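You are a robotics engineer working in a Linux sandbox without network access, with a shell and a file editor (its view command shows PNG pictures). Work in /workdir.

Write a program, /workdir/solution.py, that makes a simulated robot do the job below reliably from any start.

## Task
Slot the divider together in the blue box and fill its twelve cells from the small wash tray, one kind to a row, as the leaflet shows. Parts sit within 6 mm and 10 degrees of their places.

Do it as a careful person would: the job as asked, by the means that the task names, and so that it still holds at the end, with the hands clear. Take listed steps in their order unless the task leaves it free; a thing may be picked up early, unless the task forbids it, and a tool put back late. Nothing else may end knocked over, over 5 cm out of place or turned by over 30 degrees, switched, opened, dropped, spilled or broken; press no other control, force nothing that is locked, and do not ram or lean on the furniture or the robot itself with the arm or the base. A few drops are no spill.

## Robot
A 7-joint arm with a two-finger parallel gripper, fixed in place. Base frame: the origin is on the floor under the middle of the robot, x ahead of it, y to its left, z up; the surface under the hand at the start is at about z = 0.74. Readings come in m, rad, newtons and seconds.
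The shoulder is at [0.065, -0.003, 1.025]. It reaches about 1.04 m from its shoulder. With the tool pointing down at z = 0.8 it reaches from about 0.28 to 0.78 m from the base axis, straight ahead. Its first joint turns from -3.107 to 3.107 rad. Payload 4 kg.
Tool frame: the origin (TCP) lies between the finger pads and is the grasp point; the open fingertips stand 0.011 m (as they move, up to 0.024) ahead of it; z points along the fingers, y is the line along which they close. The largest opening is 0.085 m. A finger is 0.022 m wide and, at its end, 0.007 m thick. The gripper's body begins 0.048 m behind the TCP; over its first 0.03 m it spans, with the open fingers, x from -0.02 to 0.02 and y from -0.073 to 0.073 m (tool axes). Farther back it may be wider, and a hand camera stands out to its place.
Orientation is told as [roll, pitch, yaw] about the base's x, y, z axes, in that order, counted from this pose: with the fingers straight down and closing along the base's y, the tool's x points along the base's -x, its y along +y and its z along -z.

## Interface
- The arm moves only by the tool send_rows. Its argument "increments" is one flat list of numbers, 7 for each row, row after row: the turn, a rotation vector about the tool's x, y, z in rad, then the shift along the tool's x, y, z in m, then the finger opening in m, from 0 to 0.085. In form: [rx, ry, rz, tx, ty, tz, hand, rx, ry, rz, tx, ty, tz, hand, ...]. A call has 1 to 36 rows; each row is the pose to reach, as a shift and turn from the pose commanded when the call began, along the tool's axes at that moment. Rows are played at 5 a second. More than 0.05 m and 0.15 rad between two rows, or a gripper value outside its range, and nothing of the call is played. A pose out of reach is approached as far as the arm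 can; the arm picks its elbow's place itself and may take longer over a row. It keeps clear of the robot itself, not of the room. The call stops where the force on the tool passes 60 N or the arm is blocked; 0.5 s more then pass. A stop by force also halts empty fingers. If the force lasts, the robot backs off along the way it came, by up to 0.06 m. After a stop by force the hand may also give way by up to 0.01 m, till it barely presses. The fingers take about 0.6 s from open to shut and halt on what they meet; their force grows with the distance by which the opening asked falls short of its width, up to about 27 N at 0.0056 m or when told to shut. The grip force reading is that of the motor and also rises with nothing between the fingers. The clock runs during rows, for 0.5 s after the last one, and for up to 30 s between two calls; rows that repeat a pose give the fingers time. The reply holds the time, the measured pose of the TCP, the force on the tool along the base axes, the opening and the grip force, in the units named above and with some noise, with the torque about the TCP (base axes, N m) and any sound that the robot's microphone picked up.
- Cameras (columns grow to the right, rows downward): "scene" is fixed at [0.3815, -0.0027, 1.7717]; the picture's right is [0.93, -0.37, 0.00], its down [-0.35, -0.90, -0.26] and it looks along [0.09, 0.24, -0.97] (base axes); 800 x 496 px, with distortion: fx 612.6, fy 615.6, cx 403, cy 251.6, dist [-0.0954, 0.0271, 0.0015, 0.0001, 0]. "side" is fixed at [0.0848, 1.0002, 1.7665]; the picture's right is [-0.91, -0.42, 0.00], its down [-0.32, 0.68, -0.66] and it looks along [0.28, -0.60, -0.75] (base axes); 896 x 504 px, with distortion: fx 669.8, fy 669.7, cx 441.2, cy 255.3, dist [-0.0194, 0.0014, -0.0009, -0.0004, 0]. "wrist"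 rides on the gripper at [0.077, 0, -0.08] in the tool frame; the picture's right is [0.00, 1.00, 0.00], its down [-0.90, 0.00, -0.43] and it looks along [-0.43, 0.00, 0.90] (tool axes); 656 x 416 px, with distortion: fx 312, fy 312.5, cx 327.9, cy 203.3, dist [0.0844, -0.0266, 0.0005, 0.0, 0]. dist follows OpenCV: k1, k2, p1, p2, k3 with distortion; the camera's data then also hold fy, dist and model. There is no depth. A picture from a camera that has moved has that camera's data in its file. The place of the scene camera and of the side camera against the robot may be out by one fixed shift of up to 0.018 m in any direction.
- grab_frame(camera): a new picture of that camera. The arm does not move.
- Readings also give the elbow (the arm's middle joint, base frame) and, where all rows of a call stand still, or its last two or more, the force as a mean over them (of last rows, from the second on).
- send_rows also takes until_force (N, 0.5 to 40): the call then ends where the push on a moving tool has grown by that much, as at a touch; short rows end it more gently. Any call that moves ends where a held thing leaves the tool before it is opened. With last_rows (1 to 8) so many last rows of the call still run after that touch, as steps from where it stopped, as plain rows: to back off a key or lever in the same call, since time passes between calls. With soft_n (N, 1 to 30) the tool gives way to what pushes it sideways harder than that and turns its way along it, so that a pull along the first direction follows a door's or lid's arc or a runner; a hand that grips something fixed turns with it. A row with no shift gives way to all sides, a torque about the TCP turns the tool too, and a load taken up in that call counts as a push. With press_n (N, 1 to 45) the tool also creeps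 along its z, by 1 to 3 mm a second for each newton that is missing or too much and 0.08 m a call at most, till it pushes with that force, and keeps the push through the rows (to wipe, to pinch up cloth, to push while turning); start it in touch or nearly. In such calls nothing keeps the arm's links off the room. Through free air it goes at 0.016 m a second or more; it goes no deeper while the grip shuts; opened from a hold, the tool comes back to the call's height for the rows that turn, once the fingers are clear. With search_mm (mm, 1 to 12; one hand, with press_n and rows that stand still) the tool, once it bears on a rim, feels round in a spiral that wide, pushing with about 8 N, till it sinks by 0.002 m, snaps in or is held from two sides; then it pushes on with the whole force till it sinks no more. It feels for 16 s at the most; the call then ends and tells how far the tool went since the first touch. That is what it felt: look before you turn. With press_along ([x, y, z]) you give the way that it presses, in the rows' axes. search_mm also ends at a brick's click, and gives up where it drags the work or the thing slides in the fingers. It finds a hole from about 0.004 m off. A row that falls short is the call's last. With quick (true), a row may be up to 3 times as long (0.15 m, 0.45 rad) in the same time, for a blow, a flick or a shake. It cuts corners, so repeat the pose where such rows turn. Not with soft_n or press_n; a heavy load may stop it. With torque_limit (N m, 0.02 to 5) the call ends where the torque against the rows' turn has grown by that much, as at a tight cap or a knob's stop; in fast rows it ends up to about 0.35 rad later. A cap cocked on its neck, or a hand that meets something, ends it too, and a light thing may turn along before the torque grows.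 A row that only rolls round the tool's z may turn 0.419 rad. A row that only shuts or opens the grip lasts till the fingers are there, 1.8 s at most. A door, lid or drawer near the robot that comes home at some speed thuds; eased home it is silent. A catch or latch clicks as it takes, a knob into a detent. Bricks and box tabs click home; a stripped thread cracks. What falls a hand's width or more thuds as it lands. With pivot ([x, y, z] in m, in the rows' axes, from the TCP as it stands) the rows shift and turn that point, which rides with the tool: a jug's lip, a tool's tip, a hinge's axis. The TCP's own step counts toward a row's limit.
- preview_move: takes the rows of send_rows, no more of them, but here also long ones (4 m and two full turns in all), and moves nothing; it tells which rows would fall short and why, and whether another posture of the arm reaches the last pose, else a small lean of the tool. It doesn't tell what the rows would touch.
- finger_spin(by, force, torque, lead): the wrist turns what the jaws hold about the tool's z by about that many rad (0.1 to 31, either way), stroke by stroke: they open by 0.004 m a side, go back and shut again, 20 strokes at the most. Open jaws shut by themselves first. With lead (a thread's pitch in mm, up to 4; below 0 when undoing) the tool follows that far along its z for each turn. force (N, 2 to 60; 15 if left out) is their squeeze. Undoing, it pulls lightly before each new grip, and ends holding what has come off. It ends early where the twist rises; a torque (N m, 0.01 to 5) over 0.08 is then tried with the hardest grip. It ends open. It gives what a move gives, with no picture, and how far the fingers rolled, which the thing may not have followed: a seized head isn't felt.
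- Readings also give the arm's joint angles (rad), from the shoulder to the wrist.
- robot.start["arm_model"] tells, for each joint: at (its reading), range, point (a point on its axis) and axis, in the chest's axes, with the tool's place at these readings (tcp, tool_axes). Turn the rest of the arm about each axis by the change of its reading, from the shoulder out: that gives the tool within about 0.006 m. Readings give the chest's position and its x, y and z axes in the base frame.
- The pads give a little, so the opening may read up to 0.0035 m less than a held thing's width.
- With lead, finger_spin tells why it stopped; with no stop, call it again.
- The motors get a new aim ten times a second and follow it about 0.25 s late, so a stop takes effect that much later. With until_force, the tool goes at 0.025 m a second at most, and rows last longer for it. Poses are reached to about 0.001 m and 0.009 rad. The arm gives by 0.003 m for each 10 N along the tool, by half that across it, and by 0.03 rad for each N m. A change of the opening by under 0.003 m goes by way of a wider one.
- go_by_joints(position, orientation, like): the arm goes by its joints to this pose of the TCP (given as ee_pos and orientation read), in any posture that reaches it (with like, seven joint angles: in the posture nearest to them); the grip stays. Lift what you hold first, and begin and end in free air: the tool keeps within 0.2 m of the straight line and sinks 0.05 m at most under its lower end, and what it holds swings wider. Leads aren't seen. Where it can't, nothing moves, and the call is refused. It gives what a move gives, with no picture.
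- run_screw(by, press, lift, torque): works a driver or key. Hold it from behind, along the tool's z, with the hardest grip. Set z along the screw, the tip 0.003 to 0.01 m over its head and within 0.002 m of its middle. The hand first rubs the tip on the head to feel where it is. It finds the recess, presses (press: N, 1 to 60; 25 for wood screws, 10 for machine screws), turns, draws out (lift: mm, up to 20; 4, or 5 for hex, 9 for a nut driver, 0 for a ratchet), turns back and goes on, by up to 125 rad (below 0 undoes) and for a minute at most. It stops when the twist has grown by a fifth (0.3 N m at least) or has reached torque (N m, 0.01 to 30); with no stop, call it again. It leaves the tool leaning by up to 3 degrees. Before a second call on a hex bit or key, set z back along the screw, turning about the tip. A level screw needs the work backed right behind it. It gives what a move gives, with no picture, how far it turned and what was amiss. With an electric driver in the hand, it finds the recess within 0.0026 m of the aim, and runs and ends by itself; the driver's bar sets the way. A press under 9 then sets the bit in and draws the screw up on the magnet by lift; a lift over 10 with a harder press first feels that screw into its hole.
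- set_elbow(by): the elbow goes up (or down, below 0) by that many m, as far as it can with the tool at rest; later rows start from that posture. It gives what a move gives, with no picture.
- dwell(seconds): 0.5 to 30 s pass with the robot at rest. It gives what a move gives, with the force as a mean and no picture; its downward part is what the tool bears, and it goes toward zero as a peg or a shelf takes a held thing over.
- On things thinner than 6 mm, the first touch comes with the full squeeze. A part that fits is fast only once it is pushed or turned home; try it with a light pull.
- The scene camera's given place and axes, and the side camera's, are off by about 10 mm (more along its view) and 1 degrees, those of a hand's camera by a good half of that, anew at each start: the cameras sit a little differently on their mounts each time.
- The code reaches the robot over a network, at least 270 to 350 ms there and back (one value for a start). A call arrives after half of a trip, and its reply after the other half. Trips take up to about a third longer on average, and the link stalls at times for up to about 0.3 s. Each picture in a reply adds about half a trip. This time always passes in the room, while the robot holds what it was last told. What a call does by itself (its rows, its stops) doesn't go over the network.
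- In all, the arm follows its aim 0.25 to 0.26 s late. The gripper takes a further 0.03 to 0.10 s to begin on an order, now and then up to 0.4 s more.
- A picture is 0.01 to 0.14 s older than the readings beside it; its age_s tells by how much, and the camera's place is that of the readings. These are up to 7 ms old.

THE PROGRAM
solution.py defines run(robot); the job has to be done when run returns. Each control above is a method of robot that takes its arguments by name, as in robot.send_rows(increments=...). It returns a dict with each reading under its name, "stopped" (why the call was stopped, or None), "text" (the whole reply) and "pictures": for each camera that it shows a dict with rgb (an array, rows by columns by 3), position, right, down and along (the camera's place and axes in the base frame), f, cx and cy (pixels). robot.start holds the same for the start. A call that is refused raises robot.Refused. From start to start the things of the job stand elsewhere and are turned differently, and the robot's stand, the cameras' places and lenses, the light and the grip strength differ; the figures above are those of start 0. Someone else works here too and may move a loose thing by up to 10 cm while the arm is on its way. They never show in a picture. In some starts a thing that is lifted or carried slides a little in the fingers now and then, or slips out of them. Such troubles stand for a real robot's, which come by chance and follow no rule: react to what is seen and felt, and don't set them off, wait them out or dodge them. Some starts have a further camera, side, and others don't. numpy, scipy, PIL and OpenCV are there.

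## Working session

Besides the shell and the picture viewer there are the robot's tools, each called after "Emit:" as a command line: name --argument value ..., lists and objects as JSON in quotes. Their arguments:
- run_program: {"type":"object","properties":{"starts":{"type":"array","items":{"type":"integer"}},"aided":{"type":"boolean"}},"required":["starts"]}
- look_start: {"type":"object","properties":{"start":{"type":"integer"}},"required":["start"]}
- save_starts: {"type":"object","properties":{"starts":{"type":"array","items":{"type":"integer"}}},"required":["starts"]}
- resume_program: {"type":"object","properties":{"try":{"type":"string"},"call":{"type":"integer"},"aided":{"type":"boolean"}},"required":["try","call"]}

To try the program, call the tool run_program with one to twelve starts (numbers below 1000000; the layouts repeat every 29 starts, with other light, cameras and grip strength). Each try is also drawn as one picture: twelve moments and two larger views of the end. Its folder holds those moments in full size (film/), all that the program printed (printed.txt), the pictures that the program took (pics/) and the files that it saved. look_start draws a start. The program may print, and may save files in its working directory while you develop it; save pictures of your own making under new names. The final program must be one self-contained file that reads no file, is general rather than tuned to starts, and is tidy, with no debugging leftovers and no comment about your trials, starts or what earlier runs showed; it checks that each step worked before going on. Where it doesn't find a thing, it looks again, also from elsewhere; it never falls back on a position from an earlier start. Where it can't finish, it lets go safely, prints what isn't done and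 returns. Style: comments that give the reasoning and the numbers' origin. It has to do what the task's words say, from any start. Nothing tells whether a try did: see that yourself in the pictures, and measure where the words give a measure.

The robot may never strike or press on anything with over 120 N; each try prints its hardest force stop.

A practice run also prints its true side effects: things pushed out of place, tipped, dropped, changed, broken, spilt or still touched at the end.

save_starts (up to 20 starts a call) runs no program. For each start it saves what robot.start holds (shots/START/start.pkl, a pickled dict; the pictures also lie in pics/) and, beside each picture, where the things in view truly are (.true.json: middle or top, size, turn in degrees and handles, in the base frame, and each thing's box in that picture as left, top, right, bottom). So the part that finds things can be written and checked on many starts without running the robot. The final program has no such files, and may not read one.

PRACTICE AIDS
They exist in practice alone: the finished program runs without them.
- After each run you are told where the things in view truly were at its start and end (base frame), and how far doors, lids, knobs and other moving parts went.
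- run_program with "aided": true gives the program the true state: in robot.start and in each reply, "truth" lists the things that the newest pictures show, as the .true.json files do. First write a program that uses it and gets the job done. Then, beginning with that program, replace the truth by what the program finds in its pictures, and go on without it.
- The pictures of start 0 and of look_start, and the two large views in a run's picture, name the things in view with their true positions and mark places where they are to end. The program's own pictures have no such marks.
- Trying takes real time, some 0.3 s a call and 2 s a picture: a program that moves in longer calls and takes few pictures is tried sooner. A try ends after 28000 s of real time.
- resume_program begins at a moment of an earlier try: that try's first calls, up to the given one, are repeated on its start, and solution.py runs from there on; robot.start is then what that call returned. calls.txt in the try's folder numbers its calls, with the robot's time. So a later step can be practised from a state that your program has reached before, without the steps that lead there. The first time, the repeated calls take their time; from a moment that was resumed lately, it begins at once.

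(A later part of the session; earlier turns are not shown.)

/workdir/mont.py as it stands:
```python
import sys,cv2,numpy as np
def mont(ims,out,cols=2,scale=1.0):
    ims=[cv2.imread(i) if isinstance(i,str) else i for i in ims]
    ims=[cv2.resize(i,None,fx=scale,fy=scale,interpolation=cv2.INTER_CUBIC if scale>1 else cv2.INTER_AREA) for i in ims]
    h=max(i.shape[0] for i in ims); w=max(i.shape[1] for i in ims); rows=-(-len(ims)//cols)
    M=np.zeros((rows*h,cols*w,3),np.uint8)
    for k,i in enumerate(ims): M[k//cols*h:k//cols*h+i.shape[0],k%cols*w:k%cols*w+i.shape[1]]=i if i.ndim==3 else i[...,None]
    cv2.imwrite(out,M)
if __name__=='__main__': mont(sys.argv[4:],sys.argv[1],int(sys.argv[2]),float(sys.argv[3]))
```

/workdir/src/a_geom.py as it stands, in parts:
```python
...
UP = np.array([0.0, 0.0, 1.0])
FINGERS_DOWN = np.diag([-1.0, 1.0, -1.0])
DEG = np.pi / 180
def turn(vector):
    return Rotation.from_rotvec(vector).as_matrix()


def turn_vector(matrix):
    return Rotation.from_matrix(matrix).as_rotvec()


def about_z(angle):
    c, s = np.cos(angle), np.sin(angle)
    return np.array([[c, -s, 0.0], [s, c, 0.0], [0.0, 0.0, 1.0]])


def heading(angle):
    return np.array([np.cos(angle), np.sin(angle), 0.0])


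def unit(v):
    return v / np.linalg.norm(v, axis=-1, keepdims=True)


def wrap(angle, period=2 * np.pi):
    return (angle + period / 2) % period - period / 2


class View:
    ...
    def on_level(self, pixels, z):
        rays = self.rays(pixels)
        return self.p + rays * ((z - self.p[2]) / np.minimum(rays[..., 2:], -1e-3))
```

```bash
cd /workdir; cat > t3.py <<'E'
import sys; sys.path.insert(0,'src')
from a_geom import *
import pickle
from mont import mont
ims=[]
def plot(rgbs):
    H=np.zeros((400,400,3));N=np.zeros((400,400))
    for rgb in rgbs:
        f=np.log(rgb.astype(float)+10); a=f[...,0]-f[...,1]; b=f[...,2]-f[...,1]
        i=np.clip((b*120+220).astype(int),0,399); j=np.clip((a*120+200).astype(int),0,399)
        np.add.at(H,(i,j),rgb); np.add.at(N,(i,j),1)
    im=(H/np.maximum(N,1)[...,None]*(N>3)[...,None]).astype(np.uint8)[...,::-1].copy()
    for k in range(-3,4): im[:,200+60*k]=80 if k else 200; im[min(220+60*k,399),:]=80 if k else 200
    return im
for i in range(29):
    s=pickle.load(open(f'shots/{i}/start.pkl','rb')); o=[]
    for c,p in s['pictures'].items():
        f=np.log(p['rgb'].astype(float)+10); a=f[...,0]-f[...,1]; b=f[...,2]-f[...,1]
        m=(a<-.15)&(a>-.7)&(b<.12)&(b>-.3)&(a+b<-.2)
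        o.append('%s %.2f %.2f %3d %2d%%'%(c,np.median(a[m]),np.median(b[m]),np.median(p['rgb'][m][:,1]),m.mean()*100))
    if i%2==0: print(i,*o)
    if i in (0,2,8,15,18): ims.append(plot([s['pictures']['scene']['rgb']]))
L=pickle.load(open('runs/003_start0/log.pkl','rb'))
ims.append(plot([r['pictures']['wrist']['rgb'] for r in L if 'wrist' in r['pictures']]))
mont(ims,'v/a.png',3,1)
E
python3 t3.py
```

```text
0 scene -0.29 0.01  87 20% wrist -0.27 0.00 171 35% side -0.28 -0.05  98 11%
2 scene -0.32 0.02 120 12% wrist -0.29 -0.01 183 29% side -0.31 -0.02 127 15%
4 scene -0.26 -0.03 120 12% wrist -0.26 -0.03 182 25% side -0.29 -0.03 128 14%
6 scene -0.30 0.02 124 17% wrist -0.25 0.00 174 30% side -0.30 0.00 126 10%
8 scene -0.21 -0.03 137 13% wrist -0.26 0.01 120 13% side -0.30 0.01 146 17%
10 scene -0.26 -0.02 137 14% wrist -0.22 -0.05 152 25% side -0.26 -0.04 140 16%
12 scene -0.28 -0.01 113 14% wrist -0.21 -0.05 158 29% side -0.30 -0.03  89  9%
14 scene -0.23 -0.02 109  7% wrist -0.23 -0.01 165 20% side -0.28 0.01 130 14%
16 scene -0.22 -0.08  95 14% wrist -0.24 -0.06 152 20% side -0.27 -0.08  92  7%
18 scene -0.25 0.01 116  8% wrist -0.28 0.04 122 11% side -0.26 0.02 128 17%
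20 scene -0.32 0.03 122 12% wrist -0.30 0.00 104 13% side -0.27 0.00 116 11%
22 scene -0.27 0.00 109 17% wrist -0.29 -0.01  97 19% side -0.26 -0.01 117 11%
24 scene -0.26 -0.04  99 19% wrist -0.24 0.01 163 22% side -0.24 -0.01 111  9%
26 scene -0.28 0.00 117 16% wrist -0.26 -0.01 108 19% side -0.28 -0.03 115 14%
28 scene -0.27 -0.05 112 16% wrist -0.26 -0.05 138 21% side -0.22 -0.09 104 11%
```

View /workdir/v/a.png

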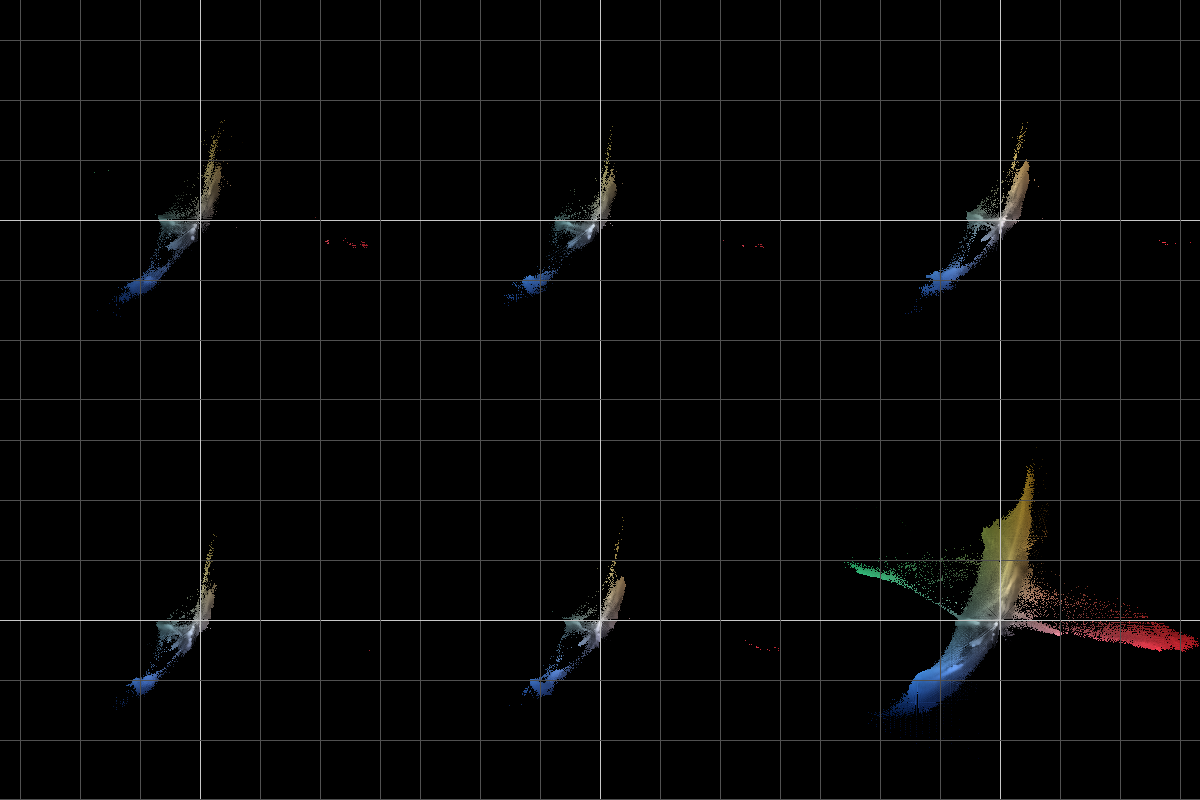

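```bash
cd /workdir; cat > src/b_arm.py <<'E'


BENCH_Z = 0.74
SHOULDER = np.array([0.06, 0.0, 1.025])
UPPER_ARM, FOREARM, HAND_LENGTH = 0.4208, 0.3143, 0.3095
CAMERA_AT = np.array([0.077, 0.0, -0.08])
CAMERA_ALONG = np.array([-0.43, 0.0, 0.903])


def tool_axes(yaw, tilt=(0.0, 0.0, 0.0)):
    return turn(tilt) @ about_z(yaw) @ FINGERS_DOWN


def posture(p, R):
    wrist = p - HAND_LENGTH * R[:, 2] - SHOULDER
    span = np.linalg.norm(wrist)
    d = np.clip(span, 0.12, UPPER_ARM + FOREARM - 1e-4)
    q1 = np.arctan2(wrist[1], wrist[0])
    q4 = np.pi - np.arccos((UPPER_ARM**2 + FOREARM**2 - d * d) / (2 * UPPER_ARM * FOREARM))
    q2 = np.arccos(wrist[2] / span) - np.arccos((UPPER_ARM**2 + d * d - FOREARM**2) / (2 * UPPER_ARM * d))
    c, s = np.cos(q2 + q4), np.sin(q2 + q4)
    M = (about_z(q1) @ np.array([[c, 0, s], [0, 1, 0], [-s, 0, c]])).T @ R
    q5 = -np.arctan2(M[1, 2], M[0, 2])
    q6 = np.arccos(np.clip(M[2, 2], -1, 1))
    q7 = wrap(np.pi - np.arctan2(M[2, 1], -M[2, 0]))
    return np.array([q1, q2, 0.0, q4, q5, q6, q7]), span


def chroma(view):
    f = np.log(view.rgb.astype(np.float32) + 10)
    return f[..., 0] - f[..., 1], f[..., 2] - f[..., 1]


def find_bench(views):
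    points = []
    for view in views:
        a, b = (cv2.blur(c, (3, 3)) for c in chroma(view))
        mask = ((a < -0.13) & (a > -0.55) & (abs(b) < 0.15) & (a + b < -0.17)).astype(np.uint8)
        mask = cv2.morphologyEx(mask, cv2.MORPH_OPEN, np.ones((5, 5)))
        n, labels, stats, _ = cv2.connectedComponentsWithStats(mask)
        big = (stats[:, 4] > 600) & (np.arange(n) > 0)
        rows, cols = np.nonzero(big[labels][::2, ::2])
        if len(rows):
            points.append(view.on_level(np.c_[cols, rows] * 2.0, BENCH_Z))
    points = np.vstack(points)
    points = points[np.hypot(points[:, 0], points[:, 1]) < 1.3]
    hull = cv2.convexHull(points[:, :2].astype(np.float32))[:, 0]
    middle = np.arctan2(*points.mean(0)[1::-1])
    angles = middle + np.arange(-90, 90, 0.25) * DEG
    depth = np.ptp(hull @ np.array([np.cos(angles), np.sin(angles)]), axis=0)
    yaw = angles[depth.argmin()] - np.pi / 2
    local = points @ about_z(yaw)
    corner = about_z(yaw) @ [np.percentile(local[:, 0], 99.8), np.percentile(local[:, 1], 0.3), BENCH_Z]
    return corner, yaw, depth.min()
E
cat > t4.py <<'E'
exec(open('src/a_geom.py').read()+open('src/b_arm.py').read())
import pickle
np.set_printoptions(precision=3,suppress=True,linewidth=200)
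for i in range(29):
    s=pickle.load(open(f'shots/{i}/start.pkl','rb'))
    c,y,d=find_bench([View(s['pictures']['scene'])]); c2,y2,d2=find_bench([View(s['pictures']['side'])])
    q,_=posture(np.array(s['ee_pos']),FINGERS_DOWN)
    print(i,(c@about_z(y))[:2],round(y/DEG,1),round(d,3),(c2-c)[:2],round(y2/DEG,1),round(d2,3),abs(q-s['joint angles']).max().round(2), s['joint angles'] if abs(q-s['joint angles']).max()>.1 else '')
E
python3 t4.py
```

```text
0 [0.587 0.343] -44.8 0.565 [ 0.002 -0.005] -44.9 0.557 0.01 
1 [0.508 0.501] -45.1 0.554 [-0.033 -0.004] -45.7 0.569 1.01 [-0.438, 0.328, -1.007, 1.635, 0.284, 1.337, 2.529]
2 [0.439 0.405] -45.2 0.563 [-0.156 -0.088] -57.8 0.545 0.0 
3 [0.571 0.427] -44.9 0.558 [0.021 0.021] -44.6 0.566 0.94 [-0.422, 0.609, -0.939, 1.37, 0.489, 1.401, 2.634]
4 [0.432 0.444] -44.8 0.548 [-0.008 -0.004] -45.4 0.562 0.05 
5 [0.338 0.395] -91.0 0.565 [-0.006 -0.017] -90.7 0.566 0.46 [0.258, 0.262, -0.456, 1.424, 0.115, 1.482, 2.431]
6 [0.483 0.392] -44.7 0.549 [ 0.007 -0.01 ] -44.9 0.554 0.01 
7 [0.501 0.459] -48.1 0.549 [-0.026 -0.031] -49.4 0.565 0.02 
8 [0.534 0.391] -45.5 0.563 [ 0.016 -0.026] -45.7 0.568 5.48 [2.051, -0.794, 1.398, 1.618, 0.784, 1.66, 2.505]
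9 [0.344 0.298] -89.4 0.55 [-0.009 -0.008] -90.1 0.556 1.15 [-0.571, 0.604, -1.148, 1.356, 0.545, 1.52, 2.611]
10 [0.532 0.441] -45.1 0.554 [ 0.016 -0.003] -44.3 0.562 0.23 [0.435, 0.482, -0.234, 1.375, 0.11, 1.295, 2.47]
11 [0.397 0.333] -47.2 0.57 [0.02  0.023] -44.9 0.568 0.13 [0.721, 0.363, -0.129, 1.613, 0.051, 1.169, 2.279]
12 [0.568 0.436] -43.2 0.553 [-0.014 -0.013] -45.5 0.577 0.1 [0.904, 0.438, -0.103, 1.408, 0.045, 1.299, 2.131]
13 [0.561 0.487] -44.7 0.553 [ 0.027 -0.011] -45.0 0.577 0.52 [0.143, 0.237, 0.518, 1.588, -0.119, 1.346, -2.754]
14 [0.585 0.403] -45.6 0.55 [-0.018 -0.028] -45.5 0.561 1.12 [-0.515, 0.435, -1.121, 1.573, 0.396, 1.384, 2.498]
15 [0.519 0.318] -45.1 0.556 [ 0.07  -0.008] -44.0 0.564 1.68 [-0.791, 0.771, -1.677, 1.55, 0.77, 1.66, 2.3]
16 [0.476 0.419] -45.4 0.552 [ 0.039 -0.017] -44.9 0.558 0.01 
17 [0.568 0.457] -44.8 0.579 [-0.02  -0.007] -45.2 0.558 0.02 
18 [0.617 0.348] -44.7 0.558 [-0.015  0.005] -45.3 0.568 5.58 [2.196, -0.742, 1.45, 1.417, 0.752, 1.765, 2.532]
19 [0.594 0.448] -45.0 0.557 [0.004 0.001] -44.5 0.564 0.16 [0.538, 0.457, -0.164, 1.257, 0.073, 1.433, 2.447]
20 [0.571 0.398] -44.7 0.556 [-0.021  0.023] -45.3 0.557 0.85 [0.298, 0.398, 0.85, 1.468, -0.298, 1.41, -2.581]
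21 [0.426 0.444] -45.7 0.563 [0.012 0.001] -45.0 0.574 0.23 [0.483, 0.475, -0.234, 1.326, 0.108, 1.353, 2.424]
22 [0.464 0.379] -46.0 0.549 [0.002 0.002] -45.9 0.55 1.16 [-0.665, 0.579, -1.161, 1.431, 0.529, 1.471, 2.656]
23 [0.578 0.407] -43.9 0.564 [-0.023  0.005] -45.0 0.56 0.02 
24 [0.582 0.387] -46.1 0.548 [-0.001 -0.002] -45.8 0.561 0.0 
25 [0.459 0.344] -45.5 0.566 [-0.011  0.029] -44.5 0.559 2.2 [2.288, -0.717, 1.532, 1.681, 0.719, 1.511, 2.321]
26 [0.445 0.405] -45.5 0.559 [-0.009 -0.009] -44.8 0.561 1.09 [-0.426, 0.426, -1.093, 1.566, 0.382, 1.386, 2.44]
27 [0.5   0.346] -45.1 0.558 [-0.02   0.016] -45.4 0.553 0.58 [0.094, 0.38, -0.583, 1.567, 0.216, 1.258, 2.429]
28 [0.505 0.345] -44.8 0.566 [-0.023  0.001] -45.3 0.56 0.88 [-0.237, 0.494, -0.883, 1.431, 0.382, 1.395, 2.487]
```

```bash
cd /workdir; cat > src/c_move.py <<'E'


class Trouble(Exception):
    pass


class Solid:
    def __init__(self, p, R, half, is_round=False):
        self.p, self.R, self.half, self.is_round = np.asarray(p, float), R, np.asarray(half, float), is_round

    def distance(self, points):
        q = abs((points - self.p) @ self.R)
        if self.is_round:
            q = np.stack([np.hypot(q[..., 0], q[..., 1]), q[..., 2]], -1) - self.half[1:]
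        else:
            q = q - self.half
        return np.linalg.norm(np.maximum(q, 0), axis=-1) + np.minimum(q.max(-1), 0)


def tip_ahead(opening):
    return 0.024 - 0.94 * (0.057 - np.sqrt(0.057**2 - (opening / 2 - 0.005) ** 2))


def shell(low, high, step=0.012):
    axes = [np.linspace(a, b, int(np.ceil((b - a) / step)) + 1) for a, b in zip(low, high)]
    grid = np.array(list(itertools.product(*axes)))
    return grid[(np.isclose(grid, low) | np.isclose(grid, high)).any(1)]


HAND_BODY = np.vstack([
    shell([-0.02, -0.07, -0.10], [0.02, 0.07, -0.048]),
    shell([-0.04, -0.04, -0.15], [0.04, 0.04, -0.078], 0.02),
    shell([-0.07, -0.027, -0.128], [-0.04, 0.027, -0.075], 0.018),
    shell([0.058, -0.022, -0.12], [0.105, 0.022, -0.07], 0.016),
    shell([0.04, -0.047, -0.19], [0.092, 0.047, -0.138], 0.026)])


def finger_points(opening):
    back = np.r_[0:0.04:0.005, 0.04:0.071:0.01]
    thick = np.interp(back, [0, 0.02, 0.037, 0.05, 0.07], [0.007, 0.009, 0.016, 0.03, 0.045])
    wide = np.where(back < 0.045, 0.011, 0.02)
    z = tip_ahead(opening) - back
    return np.vstack([np.c_[wide * x, side * np.minimum(opening / 2 + thick * y, 0.073), z]
                      for side in (-1, 1) for x in (-1, -0.33, 0.33, 1) for y in (0, 1)])


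def gap_to(solids, points, radius=0.0):
    middle = points.mean(0)
    spread = np.linalg.norm(points - middle, axis=1).max()
    gaps = [s.distance(points).min() for s in solids if s.distance(middle) < spread + radius + 0.05]
    return min(gaps + [radius + 0.05]) - radius


def arm_points(p, R):
    q, _ = posture(p, R)
    elbow = SHOULDER + UPPER_ARM * (np.sin(q[1]) * heading(q[0]) + np.cos(q[1]) * UP)
    wrist = p - HAND_LENGTH * R[:, 2]
    return np.vstack([np.linspace(p - 0.17 * R[:, 2], wrist, 4), np.linspace(wrist, elbow, 7)])


def body_gap(solids, p, R):
    return min(gap_to(solids, HAND_BODY @ R.T + p), gap_to(solids, arm_points(p, R), 0.06))


def finger_gap(solids, p, R, opening):
    return gap_to(solids, finger_points(opening) @ R.T + p)


def reachable(p, R, slack=0.0):
    q, span = posture(p, R)
    return (span < 0.722 + 0.03 * slack and q[3] < 2.42 + 0.3 * slack and abs(q[4]) < 2.0 + slack
            and 0.3 - slack / 2 < q[5] < 1.9 + slack / 2 and abs(q[6]) < 2.4 + slack)


def yaw_and_tilt(R):
    axis = np.cross(-UP, R[:, 2])
    size = np.linalg.norm(axis)
    tilt = axis * np.arctan2(size, -R[2, 2]) / max(size, 1e-12)
    flat = turn(-tilt) @ R @ FINGERS_DOWN
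    return np.arctan2(flat[1, 0], flat[0, 0]), tilt


def between(start, end, step=0.04, swing=0.13):
    (p0, R0), (p1, R1) = start, end
    (yaw0, tilt0), (yaw1, tilt1) = yaw_and_tilt(R0), yaw_and_tilt(R1)
    bearing0, bearing1 = (np.arctan2(p[1], p[0] - SHOULDER[0]) - np.pi for p in (p0, p1))
    by = wrap(yaw1 - bearing1) + bearing1 - wrap(yaw0 - bearing0) - bearing0
    if abs(wrap(by)) < 0.05:
        by = wrap(by)
    n = int(max(np.linalg.norm(p1 - p0) / step, (abs(by) + np.linalg.norm(tilt1 - tilt0)) / swing)) + 1
    return [(p0 + (p1 - p0) * t, tool_axes(yaw0 + by * t, tilt0 + (tilt1 - tilt0) * t))
            for t in np.arange(1, n + 1) / n]


class Arm:
    def __init__(self, robot):
        self.robot = robot
        self.note(robot.start)
        self.aim = (self.p, self.R)
        self.opening = float(np.clip(self.width, 0, 0.085))

    def note(self, reply):
        self.reply = reply
        self.p = np.array(reply["ee_pos"], float)
        self.R = Rotation.from_euler("xyz", reply["orientation"]).as_matrix() @ FINGERS_DOWN
        self.width = reply["gripper_width"]
        self.force = np.array(reply["ft_force"], float)
        self.joints = np.array(reply["joint angles"], float)

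    def play(self, poses, opening=None, **options):
        if opening is not None:
            self.opening = float(opening)
        for first in range(0, len(poses), 36):
            chunk = poses[first:first + 36]
            p0, R0 = self.aim
            rows = [[*turn_vector(R0.T @ R), *((p - p0) @ R0), self.opening] for p, R in chunk]
            self.note(self.robot.send_rows(increments=np.ravel(rows).tolist(), **options))
            self.aim = chunk[-1]
            if self.reply["stopped"]:
                self.aim = (self.p, self.R)
                return self.reply["stopped"]
        return None

    def by_joints(self, p, R):
        angles = Rotation.from_matrix(R @ FINGERS_DOWN).as_euler("xyz")
        self.note(self.robot.go_by_joints(position=p.tolist(), orientation=angles.tolist(),
                                          like=posture(p, R)[0].tolist()))
        self.aim = (p, R)


def eye_pose(target, distance, direction, yaw):
    R = tool_axes(yaw)
    along = unit(R @ CAMERA_ALONG)
    axis = np.cross(along, direction)
    R = turn(axis * np.arctan2(np.linalg.norm(axis), along @ direction) / max(np.linalg.norm(axis), 1e-9)) @ R
    return target - distance * direction - R @ CAMERA_AT, R
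E
cat > src/x_collect.py <<'E'

import pickle
np.set_printoptions(precision=2,suppress=True,linewidth=200)
def run(robot):
    arm=Arm(robot); log=[]
    corner,yaw,_=find_bench([View(robot.start['pictures']['scene'])]); B=about_z(yaw)
    W=lambda x,y,z=0: corner+B@[x,y,z]
    room=[Solid(W(0.5,0,0),B,[.5,3,3]),Solid(W(0,1.05,0),B,[3,.5,3])]
    high=room+[Solid(W(-1,.45,0),B,[.85,.13,.28]),Solid(W(-1,.275,0),B,[1,.275,.065])]
    low=room+[Solid(W(-1,.35,0)+B@turn([-.5,0,0])@[0,.05,.15],B@turn([-.5,0,0]),[.82,.05,.15]),Solid(W(-1,.275,0),B,[1,.275,.06])]
    def rep(tag):
        print(tag,'t',arm.reply['time_s'],'err',(arm.p-arm.aim[0])*1e3,turn_vector(arm.R@arm.aim[1].T)*1e3,'q',arm.joints,'dq',abs(arm.joints-posture(*arm.aim)[0]).max().round(2),arm.reply['stopped'])
    def pic(tag,cam='wrist'):
        r=robot.grab_frame(camera=cam); r['tag']=tag; r['reading']=arm.reply; log.append(r)
    def best(target,dist,solids,want_dir=-UP,want_yaw=None):
        out=heading(np.arctan2(target[1],target[0]-.06)); C=[]
        y0=yaw_and_tilt(arm.R)[0] if want_yaw is None else want_yaw
        for lean in (0,10,20,30,40):
            for dy in range(-180,180,15):
                C.append((lean/10+abs(dy)/(100 if want_yaw is None else 20),eye_pose(target,dist,unit(want_dir+np.tan(lean*DEG)*out),y0+dy*DEG)))
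        for c,(p,R) in sorted(C,key=lambda c:c[0]):
            if reachable(p,R) and body_gap(solids,p,R)>.025 and finger_gap(solids,p,R,.085)>.015: return p,R
    def go(pose,tag,via=False):
        if pose is None: print('none',tag); return
        path=between(arm.aim,pose)
        if min(min(body_gap(low,*q),finger_gap(low,*q,.085)) for q in path)<.012:
            m=path[len(path)//2]; m=(m[0]+B@[0,-.15,.03],m[1]); path=between(arm.aim,m)+between(m,pose)
            if min(min(body_gap(low,*q),finger_gap(low,*q,.085)) for q in path)<.012: print('skip',tag); return
        arm.play(path+[pose]*2); rep(tag); pic(tag)
    l=(arm.p-corner)@B; p=W(min(l[0],-.25),l[1],max(l[2],.33))
    arm.play(between(arm.aim,(p,arm.R))); rep('first')
    first=True
    for (x,y,wy) in [(-.72,.18,-90),(-.55,.15,-130),(-.42,.2,-50),(-.3,.12,-90),(-.15,.12,-90),(-.14,.36,-90)]:
        pose=best(W(x,y),.42,high,want_yaw=yaw+wy*DEG)
        if first: arm.by_joints(*pose); rep('joints'); first=False
        go(pose,'survey')
    pic('scene','scene')
    T={(t['name'],tuple(t['centre'])):t for r in [robot.start]+log for t in r['truth']}; T=list(T.values())
    for t in [t for t in T if 'divider' not in t['name']]:
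        c=np.array(t['centre']); y=yaw-np.pi/2+np.random.uniform(-1,1)
        go(best(c,.17,low,unit(tool_axes(y)@CAMERA_ALONG),y),'fit')
    t=[t for t in T if 'box' in t['name']][0]; c=np.array(t['centre'])
    for wy,dist,lean in [(-180,.2,0),(-135,.27,.3),(-90,.2,0),(-45,.24,.4),(0,.19,.3)]:
        y=yaw+wy*DEG; go(best(c,dist,low,unit(-UP+lean*heading(y)),y),'box')
    for k in range(3): arm.play([arm.aim]*2); rep('hold')
    S=[t for t in T if 'strip' in t['name']]
    for t in S[::2]:
        y=t['yaw']*DEG; go(best(np.array(t['centre']),.2,low,unit(-UP+.3*heading(y)),y),'strip')
    pic('scene','scene')
    for g in (.05,.02,.003,0): arm.play([arm.aim]*2,g); pic('finger')
    pickle.dump(dict(log=log,start=robot.start,T=T),open('log.pkl','wb'))
E
cat src/a_geom.py src/b_arm.py src/c_move.py src/x_collect.py > solution.py
```

```text
(no output)
```

Emit:
run_program --starts '[3,8,25,1]' --aided true

```text
start 3: the program ran to its end; ended at 100 s after 59 calls; force stops 0; side effects: none; picture: runs/004_start3/film.png
truly, at the start (base frame, m): blue divider box middle [0.539, 0.433, 0.763], turned -44.0 degrees; long divider strip middle [0.347, 0.631, 0.771], turned -12.0 degrees; long divider strip middle [0.339, 0.594, 0.771], turned -12.0 degrees; short divider strip middle [0.331, 0.557, 0.771], turned -12.0 degrees; short divider strip middle [0.323, 0.52, 0.771], turned -12.0 degrees; short divider strip middle [0.315, 0.483, 0.771], turned -12.0 degrees; brass hose tail middle [0.735, 0.267, 0.776], turned 32.0 degrees; brass hose tail middle [0.484, 0.24, 0.77], turned 106.0 degrees; brass hose tail middle [0.735, 0.192, 0.776], turned 141.0 degrees; brass hose tail middle [0.663, 0.019, 0.77], turned -130.0 degrees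; red capped nipple middle [0.844, 0.329, 0.754], turned -52.0 degrees; red capped nipple middle [0.88, 0.306, 0.769], turned 39.0 degrees; red capped nipple middle [0.846, 0.157, 0.769], turned 165.0 degrees; red capped nipple middle [0.52, 0.3, 0.769], turned -139.0 degrees; green collared coupling middle [0.398, 0.382, 0.768], turned -147.0 degrees; green collared coupling middle [0.702, 0.066, 0.768], turned -132.0 degrees
truly, at the end (base frame, m): blue divider box middle [0.539, 0.433, 0.763], turned -44.0 degrees; long divider strip middle [0.347, 0.631, 0.771], turned -12.0 degrees; long divider strip middle [0.339, 0.594, 0.771], turned -12.0 degrees; short divider strip middle [0.331, 0.557, 0.771], turned -12.0 degrees; short divider strip middle [0.323, 0.52, 0.771], turned -12.0 degrees; short divider strip middle [0.315, 0.483, 0.771], turned -12.0 degrees; brass hose tail middle [0.735, 0.267, 0.776], turned 32.0 degrees; brass hose tail middle [0.484, 0.24, 0.77], turned 106.0 degrees; brass hose tail middle [0.735, 0.192, 0.776], turned 141.0 degrees; brass hose tail middle [0.663, 0.019, 0.77], turned -130.0 degrees; red capped nipple middle [0.844, 0.329, 0.754], turned -52.0 degrees; red capped nipple middle [0.88, 0.306, 0.769], turned 39.0 degrees; red capped nipple middle [0.846, 0.157, 0.769], turned 165.0 degrees; red capped nipple middle [0.52, 0.3, 0.769], turned -139.0 degrees; green collared coupling middle [0.398, 0.382, 0.768], turned -147.0 degrees; green collared coupling middle [0.702, 0.066, 0.768], turned -132.0 degrees
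24.8 err [-0.26 -1.09 -1.17] [1.62 2.21 0.21] q [ 0.18  0.26 -0.    1.63 -0.32  0.91  0.75] dq 0.01 None
survey t 27.5 err [0.14 1.94 0.13] [1.62 2.21 0.21] q [-0.04  0.49  0.02  1.28 -0.38  1.1   0.98] dq 0.02 None
survey t 30.3 err [-0.74  1.85  0.27] [-1.33  4.03  1.61] q [ 0.19  0.74  0.04  0.94 -0.38  0.96  0.8 ] dq 0.04 None
fit t 34.1 err [-2.2   0.32 -1.16] [ 1.86  2.86 -0.89] q [ 0.48  1.01  0.28  0.88 -0.28  1.11  0.24] dq 0.28 None
fit t 37.3 err [-2.6   1.23  0.31] [-2.83  0.14 -0.62] q [ 0.67  0.64  0.23  1.68 -0.18  0.85  0.38] dq 0.23 None
fit t 40.7 err [ 1.16  1.78 -0.69] [ 3.73 -2.46 -4.25] q [ 0.28  1.17  0.04  0.49 -0.04  1.48  1.19] dq 0.04 None
fit t 44.0 err [ 0.57  0.84 -1.89] [-2.77  0.58 -1.45] q [ 0.13  0.87  0.22  1.19 -0.18  1.1   0.67] dq 0.22 None
none fit
none fit
fit t 47.1 err [0.88 1.48 2.04] [ 0.58  1.33 -0.56] q [ 0.29  1.05  0.27  0.88 -0.31  0.87  0.19] dq 0.31 None
fit t 51.3 err [ 0.18  0.85 -0.39] [-1.97  0.35  2.11] q [ 0.6   0.76  0.05  1.42 -0.04  0.97  0.85] dq 0.05 None
fit t 54.1 err [-1.06 -0.23 -1.99] [-1.52  1.3   1.16] q [ 0.95  0.68  0.18  1.59 -0.14  0.88  0.14] dq 0.18 None
fit t 58.4 err [ 2.74 -1.81  0.01] [0.  0.  0.3] q [ 0.09  0.99  0.01  0.93 -0.01  1.23  1.37] dq 0.01 None
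box t 64.5 err [ 1.67 -1.41 -0.87] [-3.1  -0.55 -2.33] q [ 1.27  1.12  0.82  0.89 -0.28  1.33 -1.54] dq 0.82 None
box t 68.1 err [-0.67 -0.72  0.39] [ 0.   -2.04 -0.86] q [ 0.98  0.86  0.5   0.96 -0.29  1.26 -0.58] dq 0.5 None
box t 71.8 err [1.01 0.87 0.03] [ 0.41 -0.41  3.92] q [ 0.79  0.65  0.12  1.7  -0.3   0.36  0.34] dq 0.21 None
box t 75.8 err [ 1.12 -0.1  -1.58] [-2.91 -2.    0.4 ] q [ 0.73  0.93 -0.01  0.85 -0.04  1.31  0.85] dq 0.01 None
box t 79.0 err [-1.5   0.38  0.01] [-4.2  -1.41 -1.57] q [ 0.58  1.   -0.2   0.89  0.02  1.28  1.67] dq 0.2 None
hold t 80.9 err [-1.5   0.38  0.01] [-4.91 -2.11 -2.57] q [ 0.58  1.   -0.2   0.89  0.02  1.28  1.66] dq 0.2 None
hold t 82.2 err [-1.5   0.38  0.01] [-4.91 -2.11 -2.57] q [ 0.58  1.   -0.2   0.89  0.02  1.28  1.66] dq 0.2 None
hold t 83.5 err [-1.5   0.38  0.01] [-4.91 -2.11 -2.57] q [ 0.58  1.   -0.2   0.89  0.02  1.28  1.66] dq 0.2 None
strip t 86.2 err [2.86 2.67 1.53] [-4.04 -2.33 -1.26] q [ 0.97  1.05 -0.27  0.72  0.08  1.32  1.58] dq 0.27 None
strip t 88.5 err [0.8  1.04 1.03] [ 3.12  0.39 -4.02] q [ 0.9   0.95 -0.33  0.95  0.12  1.3   1.79] dq 0.33 None
strip t 90.9 err [0.4  4.84 0.43] [ 3.12  0.39 -4.02] q [ 0.82  0.79 -0.33  1.3   0.09  1.12  1.83] dq 0.32 None

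start 8: the program ran to its end; ended at 103 s after 61 calls; force stops 0; side effects: none; picture: runs/004_start8/film.png
truly, at the start (base frame, m): blue divider box middle [0.556, 0.373, 0.763], turned -44.0 degrees; long divider strip middle [0.342, 0.559, 0.771], turned -38.0 degrees; long divider strip middle [0.319, 0.529, 0.771], turned -38.0 degrees; short divider strip middle [0.295, 0.499, 0.771], turned -38.0 degrees; short divider strip middle [0.272, 0.469, 0.771], turned -38.0 degrees; short divider strip middle [0.248, 0.439, 0.771], turned -38.0 degrees; brass hose tail middle [0.718, 0.092, 0.77], turned -162.0 degrees; brass hose tail middle [0.375, 0.26, 0.77], turned -179.0 degrees; brass hose tail middle [0.554, 0.061, 0.77], turned -7.0 degrees; brass hose tail middle [0.837, 0.217, 0.77], turned 96.0 degrees; red capped nipple middle [0.446, 0.164, 0.769], turned -137.0 degrees; red capped nipple middle [0.79, 0.104, 0.769], turned -142.0 degrees; red capped nipple middle [0.473, 0.463, 0.769], turned 140.0 degrees; red capped nipple middle [0.796, 0.273, 0.769], turned -113.0 degrees; green collared coupling middle [0.464, 0.243, 0.754], turned 54.0 degrees; green collared coupling middle [0.647, 0.014, 0.768], turned -18.0 degrees
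truly, at the end (base frame, m): blue divider box middle [0.556, 0.373, 0.763], turned -44.0 degrees; long divider strip middle [0.342, 0.559, 0.771], turned -38.0 degrees; long divider strip middle [0.319, 0.529, 0.771], turned -38.0 degrees; short divider strip middle [0.295, 0.499, 0.771], turned -38.0 degrees; short divider strip middle [0.272, 0.469, 0.771], turned -38.0 degrees; short divider strip middle [0.248, 0.439, 0.771], turned -38.0 degrees; brass hose tail middle [0.718, 0.092, 0.77], turned -162.0 degrees; brass hose tail middle [0.375, 0.26, 0.77], turned -179.0 degrees; brass hose tail middle [0.554, 0.061, 0.77], turned -7.0 degrees; brass hose tail middle [0.837, 0.217, 0.77], turned 96.0 degrees; red capped nipple middle [0.446, 0.164, 0.769], turned -137.0 degrees; red capped nipple middle [0.79, 0.104, 0.769], turned -142.0 degrees; red capped nipple middle [0.473, 0.463, 0.769], turned 140.0 degrees; red capped nipple middle [0.796, 0.273, 0.769], turned -113.0 degrees; green collared coupling middle [0.464, 0.243, 0.754], turned 54.0 degrees; green collared coupling middle [0.647, 0.014, 0.768], turned -18.0 degrees
-1.22 -2.47] [-3.1   3.15  1.69] q [ 0.08  0.37  0.22  1.48 -0.49  1.06  1.09] dq 0.22 None
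survey t 29.9 err [-1.32  1.95 -1.17] [-2.4   2.44  1.69] q [ 0.25  0.92  0.23  0.48 -0.44  1.39  0.63] dq 0.22 None
fit t 34.0 err [ 0.1  -1.09 -1.09] [ 0.06  2.   -5.26] q [ 0.2   1.04  0.21  0.82 -0.19  1.3   1.5 ] dq 0.21 None
fit t 37.8 err [-1.52 -0.55 -0.59] [ 1.47  1.35 -0.42] q [ 0.99  0.52  0.42  1.96 -0.32  0.73  0.37] dq 0.42 None
fit t 40.9 err [-1.75 -0.7  -1.59] [-2.81  2.26 -0.15] q [ 0.26  0.67  0.23  1.63 -0.18  0.87  1.52] dq 0.23 None
fit t 45.4 err [-0.13  0.    0.61] [-0.14 -2.64  3.29] q [ 0.46  1.09  0.53  0.86 -0.58  0.92  0.11] dq 0.59 None
fit t 49.9 err [-0.92  0.69 -1.69] [-2.99  0.29  0.69] q [ 0.55  0.53  0.22  1.91 -0.17  0.72  1.24] dq 0.22 None
none fit
fit t 53.2 err [-0.73  2.96 -1.59] [-0.68  0.73  2.61] q [ 1.03  0.93  0.43  1.1  -0.37  1.18  0.13] dq 0.43 None
fit t 57.1 err [ 1.58 -0.37 -0.38] [-1.62 -2.84  0.37] q [ 0.37  1.09  0.23  0.78 -0.37  1.02  1.03] dq 0.23 None
fit t 60.4 err [0.97 0.31 0.01] [ 0.92 -1.77 -1.38] q [ 0.85  0.67  0.48  1.75 -0.41  0.82  0.3 ] dq 0.48 None
fit t 63.7 err [-1.65  0.45 -0.57] [ 1.16 -0.26 -3.96] q [ 0.15  0.76  0.23  1.44 -0.2   0.87  1.51] dq 0.23 None
box t 69.4 err [-0.07 -0.25 -0.27] [-0.41 -0.41  0.3 ] q [ 1.35  1.13  1.11  1.12 -0.53  1.24 -1.29] dq 1.11 None
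box t 73.1 err [ 0.43 -0.08  0.29] [-0.01 -1.04 -4.09] q [ 1.02  0.85  0.78  1.11 -0.52  1.24 -0.35] dq 0.78 None
box t 76.6 err [-0.25  0.13  0.03] [-2.28 -0.25 -1.17] q [ 0.78  0.62  0.28  1.8  -0.69  0.38  0.79] dq 0.44 None
box t 80.3 err [-0.75  0.1  -0.68] [-0.94 -2.99 -1.89] q [ 0.78  0.86  0.31  1.02 -0.3   1.26  1.07] dq 0.31 None
box t 83.5 err [-0.43  0.14  0.41] [-3.58 -6.29 -0.4 ] q [ 0.6   0.93  0.1   1.02 -0.23  1.24  1.89] dq 0.1 None
hold t 85.2 err [-0.43  0.24  0.41] [-3.58 -6.29 -0.4 ] q [ 0.6   0.93  0.1   1.02 -0.23  1.24  1.89] dq 0.1 None
hold t 86.5 err [-0.43  0.24  0.41] [-3.58 -6.29 -0.4 ] q [ 0.6   0.93  0.1   1.02 -0.23  1.24  1.89] dq 0.1 None
hold t 87.7 err [-0.43  0.24  0.41] [-3.58 -6.29 -0.4 ] q [ 0.6   0.93  0.1   1.02 -0.23  1.24  1.89] dq 0.1 None
strip t 90.5 err [-2.28  1.17 -0.57] [-2.15  0.46  0.53] q [ 1.04  0.88  0.05  1.06 -0.21  1.19  1.54] dq 0.05 None
strip t 92.6 err [-0.78 -0.13 -0.07] [-2.15  0.46  0.53] q [ 1.06  0.71  0.05  1.42 -0.22  1.01  1.57] dq 0.05 None
strip t 94.7 err [-0.08  0.57 -0.67] [-2.15  0.46  0.53] q [ 1.07  0.57  0.03  1.7  -0.22  0.86  1.57] dq 0.03 None

start 25: the program ran to its end; ended at 105 s after 63 calls; force stops 0; side effects: none; picture: runs/004_start25/film.png
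truly, at the start (base frame, m): blue divider box middle [0.404, 0.427, 0.763], turned -41.0 degrees; long divider strip middle [0.244, 0.573, 0.771], turned -73.0 degrees; long divider strip middle [0.208, 0.561, 0.771], turned -73.0 degrees; short divider strip middle [0.171, 0.55, 0.771], turned -73.0 degrees; short divider strip middle [0.135, 0.538, 0.771], turned -73.0 degrees; short divider strip middle [0.099, 0.527, 0.771], turned -73.0 degrees; brass hose tail middle [0.36, 0.245, 0.77], turned -158.0 degrees; brass hose tail middle [0.183, 0.355, 0.77], turned -126.0 degrees; brass hose tail middle [0.76, 0.254, 0.77], turned -63.0 degrees; brass hose tail middle [0.555, 0.036, 0.77], turned 136.0 degrees; red capped nipple middle [0.23, 0.387, 0.769], turned -110.0 degrees; red capped nipple middle [0.556, 0.229, 0.775], turned 52.0 degrees; red capped nipple middle [0.448, 0.287, 0.769], turned 118.0 degrees; red capped nipple middle [0.694, 0.267, 0.769], turned 59.0 degrees; green collared coupling middle [0.666, 0.152, 0.768], turned 18.0 degrees; green collared coupling middle [0.383, 0.159, 0.768], turned 108.0 degrees
truly, at the end (base frame, m): blue divider box middle [0.404, 0.427, 0.763], turned -41.0 degrees; long divider strip middle [0.244, 0.573, 0.771], turned -73.0 degrees; long divider strip middle [0.208, 0.561, 0.771], turned -73.0 degrees; short divider strip middle [0.171, 0.55, 0.771], turned -73.0 degrees; short divider strip middle [0.135, 0.538, 0.771], turned -73.0 degrees; short divider strip middle [0.099, 0.527, 0.771], turned -73.0 degrees; brass hose tail middle [0.36, 0.245, 0.77], turned -158.0 degrees; brass hose tail middle [0.183, 0.355, 0.77], turned -126.0 degrees; brass hose tail middle [0.76, 0.254, 0.77], turned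 -63.0 degrees; brass hose tail middle [0.555, 0.036, 0.77], turned 136.0 degrees; red capped nipple middle [0.23, 0.387, 0.769], turned -110.0 degrees; red capped nipple middle [0.556, 0.229, 0.775], turned 52.0 degrees; red capped nipple middle [0.448, 0.287, 0.769], turned 118.0 degrees; red capped nipple middle [0.694, 0.267, 0.769], turned 59.0 degrees; green collared coupling middle [0.666, 0.152, 0.768], turned 18.0 degrees; green collared coupling middle [0.383, 0.159, 0.768], turned 108.0 degrees
err [ 1.95 -0.12 -0.57] [-1.52 -2.31 -2.06] q [ 0.46  0.66  0.43  1.02 -0.56  1.17  0.75] dq 0.43 None
fit t 35.0 err [ 0.31 -2.    0.51] [-1.85 -0.77  0.53] q [ 1.09  0.5   0.56  2.03 -0.4   0.72  0.12] dq 0.56 None
fit t 38.3 err [-0.79 -1.71  0.51] [-4.71  1.67  1.24] q [ 1.48  0.45  0.32  2.06 -0.23  0.67  0.23] dq 0.32 None
fit t 43.1 err [ 0.18  0.25 -0.08] [ 1.21 -2.14  0.88] q [ 0.52  1.11  0.56  0.75 -0.54  1.21 -0.02] dq 0.56 None
fit t 46.5 err [-0.5   1.02 -0.97] [ 1.4  -0.6   0.13] q [ 0.5   0.67  0.56  1.72 -0.35  0.81  0.67] dq 0.56 None
fit t 50.6 err [1.38 0.09 1.01] [ 2.69 -2.4  -1.77] q [ 1.58  0.58  0.61  1.91 -0.46  0.79 -0.47] dq 0.61 None
fit t 54.4 err [ 0.54 -1.96 -0.99] [-1.96 -0.38  0.73] q [ 0.76  0.79  0.58  1.45 -0.47  1.04  0.12] dq 0.58 None
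fit t 57.0 err [ 1.2  -1.77  1.11] [-0.23  3.99  0.77] q [ 1.03  0.69  0.63  1.7  -0.5   0.92 -0.14] dq 0.63 None
fit t 60.0 err [ 1.5  -1.02 -0.77] [-0.44 -0.07 -0.7 ] q [ 0.6   0.95  0.46  1.1  -0.45  1.02  0.43] dq 0.46 None
fit t 62.9 err [0.16 0.28 0.53] [ 0.21 -3.18  3.12] q [ 0.58  0.98  0.64  1.08 -0.45  1.22  0.05] dq 0.64 None
fit t 66.3 err [-2.09 -0.16  0.21] [-2.53  1.26 -0.18] q [ 0.89  0.46  0.58  2.12 -0.4   0.67  0.28] dq 0.58 None
box t 70.7 err [-0.16  0.36  0.03] [-2.94  2.17 -3.88] q [ 1.65  1.08  1.09  1.25 -0.48  1.28 -1.52] dq 1.09 None
box t 74.2 err [-0.77  0.41  0.49] [ 0.01  0.96 -0.56] q [ 1.39  0.71  0.82  1.41 -0.44  1.12 -0.57] dq 0.82 None
box t 77.4 err [-1.14  0.22 -0.47] [-1.29 -1.39 -1.83] q [ 1.48  0.58  0.61  2.   -0.41  0.27 -0.13] dq 1.15 None
box t 81.7 err [ 0.06  0.4  -0.58] [ 0.07 -2.   -0.3 ] q [ 1.01  0.69  0.21  1.36 -0.2   1.07  0.81] dq 0.22 None
box t 84.8 err [ 0.27 -0.16 -0.79] [-0.69 -0.67 -0.57] q [ 0.76  0.74 -0.05  1.42 -0.14  0.98  1.63] dq 0.05 None
hold t 86.6 err [ 0.27 -0.16 -0.69] [-0.69 -0.67 -0.57] q [ 0.76  0.74 -0.05  1.42 -0.14  0.98  1.63] dq 0.05 None
hold t 87.8 err [ 0.27 -0.16 -0.69] [-0.69 -0.67 -0.57] q [ 0.76  0.74 -0.05  1.42 -0.14  0.98  1.63] dq 0.05 None
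hold t 89.1 err [ 0.27 -0.16 -0.69] [-0.69 -0.67 -0.57] q [ 0.76  0.74 -0.05  1.42 -0.14  0.98  1.63] dq 0.05 None
strip t 91.6 err [-0.38 -0.34  0.83] [ 1.86 -2.53  1.63] q [ 1.27  0.74  0.12  1.35 -0.21  0.94  0.8 ] dq 0.12 None
strip t 93.8 err [ 0.82 -1.04 -1.37] [-0.34 -2.17 -0.21] q [ 1.4   0.66  0.13  1.53 -0.22  0.84  0.7 ] dq 0.13 None
strip t 95.9 err [ 1.22  1.36 -2.77] [-0.34 -2.17 -0.21] q [ 1.54  0.59  0.13  1.66 -0.2   0.76  0.57] dq 0.13 None

start 1: the program ran to its end; ended at 93 s after 59 calls; force stops 0; side effects: none; picture: runs/004_start1/film.png
truly, at the start (base frame, m): blue divider box middle [0.453, 0.478, 0.763], turned 44.0 degrees; long divider strip middle [0.393, 0.641, 0.771], turned -66.0 degrees; long divider strip middle [0.359, 0.626, 0.771], turned -66.0 degrees; short divider strip middle [0.324, 0.61, 0.771], turned -66.0 degrees; short divider strip middle [0.289, 0.595, 0.771], turned -66.0 degrees; short divider strip middle [0.254, 0.579, 0.771], turned -66.0 degrees; brass hose tail middle [0.761, 0.184, 0.77], turned 17.0 degrees; brass hose tail middle [0.538, 0.378, 0.77], turned 16.0 degrees; brass hose tail middle [0.474, 0.257, 0.77], turned -63.0 degrees; brass hose tail middle [0.888, 0.277, 0.77], turned 83.0 degrees; red capped nipple middle [0.705, 0.122, 0.769], turned -127.0 degrees; red capped nipple middle [0.581, 0.156, 0.769], turned 110.0 degrees; red capped nipple middle [0.538, 0.196, 0.769], turned 18.0 degrees; red capped nipple middle [0.852, 0.371, 0.769], turned 54.0 degrees; green collared coupling middle [0.697, 0.225, 0.774], turned -176.0 degrees; green collared coupling middle [0.604, 0.425, 0.768], turned -78.0 degrees
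truly, at the end (base frame, m): blue divider box middle [0.387, 0.426, 0.763], turned 46.0 degrees; long divider strip middle [0.393, 0.641, 0.771], turned -66.0 degrees; long divider strip middle [0.359, 0.626, 0.771], turned -66.0 degrees; short divider strip middle [0.324, 0.61, 0.771], turned -66.0 degrees; short divider strip middle [0.289, 0.595, 0.771], turned -66.0 degrees; short divider strip middle [0.254, 0.579, 0.771], turned -66.0 degrees; brass hose tail middle [0.761, 0.184, 0.77], turned 17.0 degrees; brass hose tail middle [0.538, 0.378, 0.77], turned 16.0 degrees; brass hose tail middle [0.474, 0.257, 0.77], turned -63.0 degrees; brass hose tail middle [0.888, 0.277, 0.77], turned 83.0 degrees; red capped nipple middle [0.705, 0.122, 0.769], turned -127.0 degrees; red capped nipple middle [0.581, 0.156, 0.769], turned 110.0 degrees; red capped nipple middle [0.538, 0.196, 0.769], turned 18.0 degrees; red capped nipple middle [0.852, 0.371, 0.769], turned 54.0 degrees; green collared coupling middle [0.697, 0.225, 0.774], turned -176.0 degrees; green collared coupling middle [0.604, 0.425, 0.768], turned -78.0 degrees
3 -0.02  0.43] [ 0.22  3.63 -0.18] q [ 0.3   0.35 -0.13  1.5  -0.14  0.89  0.43] dq 0.13 None
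survey t 26.9 err [-0.45 -1.01  0.63] [-2.28 -0.27 -0.33] q [ 0.05  0.52 -0.13  1.23 -0.22  1.04  0.71] dq 0.13 None
survey t 29.7 err [ 0.31 -1.17  0.05] [ 0.36  0.84 -0.49] q [ 0.26  0.85 -0.1   0.74 -0.17  0.99  0.56] dq 0.1 None
fit t 33.5 err [-0.64 -0.07  0.53] [-2.21  1.99 -4.26] q [ 0.28  1.13 -0.01  0.62  0.07  1.32  0.87] dq 0.01 None
fit t 36.9 err [-0.92 -0.93 -0.89] [ 2.64 -1.03 -0.29] q [ 0.74  0.88  0.14  1.17 -0.12  1.1  -0.17] dq 0.14 None
fit t 39.4 err [-0.42 -0.58 -0.39] [ 3.25 -5.04 -3.23] q [ 0.61  0.63  0.09  1.68 -0.07  0.83  0.08] dq 0.09 None
none fit
fit t 42.8 err [-0.82  0.51 -0.79] [-2.   -0.06 -1.23] q [ 0.12  1.02 -0.16  0.87  0.14  1.26  1.35] dq 0.16 None
fit t 45.5 err [-0.13 -0.77 -0.09] [ 1.6  -5.43  2.72] q [ 0.25  0.74 -0.05  1.45  0.04  0.94  0.76] dq 0.05 None
fit t 47.6 err [ 0.02 -0.48  0.31] [ 1.27 -2.53 -1.11] q [ 0.32  0.7  -0.1   1.55  0.09  0.9   0.8 ] dq 0.1 None
none fit
fit t 50.4 err [-0.61  0.57 -0.09] [-0.2   3.6   3.22] q [ 0.33  1.06 -0.02  0.74  0.02  1.34  0.7 ] dq 0.02 None
fit t 53.4 err [-0.26  0.24  0.11] [-0.58 -1.91  2.89] q [ 0.64  1.12 -0.06  0.64  0.05  1.38  0.6 ] dq 0.06 None
box t 59.2 err [-0.02  0.   -0.17] [-0.41 -0.41 -0.86] q [ 1.34  1.07  0.57  0.89 -0.06  1.37 -1.79] dq 0.57 None
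box t 62.8 err [ 0.33 -0.27 -0.31] [ 3.94 -4.05 -2.64] q [ 1.06  0.78  0.29  1.09 -0.1   1.19 -0.83] dq 0.29 None
box t 66.4 err [-0.2   0.18  0.33] [-0.87 -1.69 -0.33] q [ 0.96  0.61  0.06  1.8   0.08  0.3  -0.21] dq 0.12 None
box t 70.1 err [-0.34 -0.   -0.48] [ 4.08 -2.02 -5.  ] q [ 0.76  0.87 -0.27  1.02  0.18  1.22  0.57] dq 0.27 None
box t 73.3 err [0.63 0.   0.41] [-4.21 -1.39 -2.96] q [ 0.58  0.95 -0.5   1.07  0.27  1.17  1.37] dq 0.5 None
hold t 75.1 err [0.53 0.   0.51] [-4.21 -1.39 -2.96] q [ 0.58  0.95 -0.5   1.07  0.27  1.17  1.37] dq 0.5 None
hold t 76.3 err [0.53 0.   0.51] [-4.21 -1.39 -2.96] q [ 0.58  0.95 -0.5   1.07  0.27  1.17  1.37] dq 0.5 None
hold t 77.6 err [0.63 0.   0.51] [-4.21 -1.39 -2.96] q [ 0.58  0.95 -0.5   1.07  0.27  1.17  1.37] dq 0.5 None
strip t 79.8 err [-1.72  0.39  0.13] [-0.88 -0.39  1.92] q [ 0.94  1.14 -0.38  0.56  0.23  1.38  0.87] dq 0.38 None
strip t 82.1 err [-0.32 -0.01 -0.07] [0.95 0.42 1.92] q [ 0.94  0.95 -0.39  0.98  0.22  1.15  0.75] dq 0.39 None
strip t 84.3 err [-0.12 -0.51 -0.47] [-0.88 -0.39  3.92] q [ 0.98  0.82 -0.39  1.28  0.22  0.99  0.64] dq 0.39 None
```

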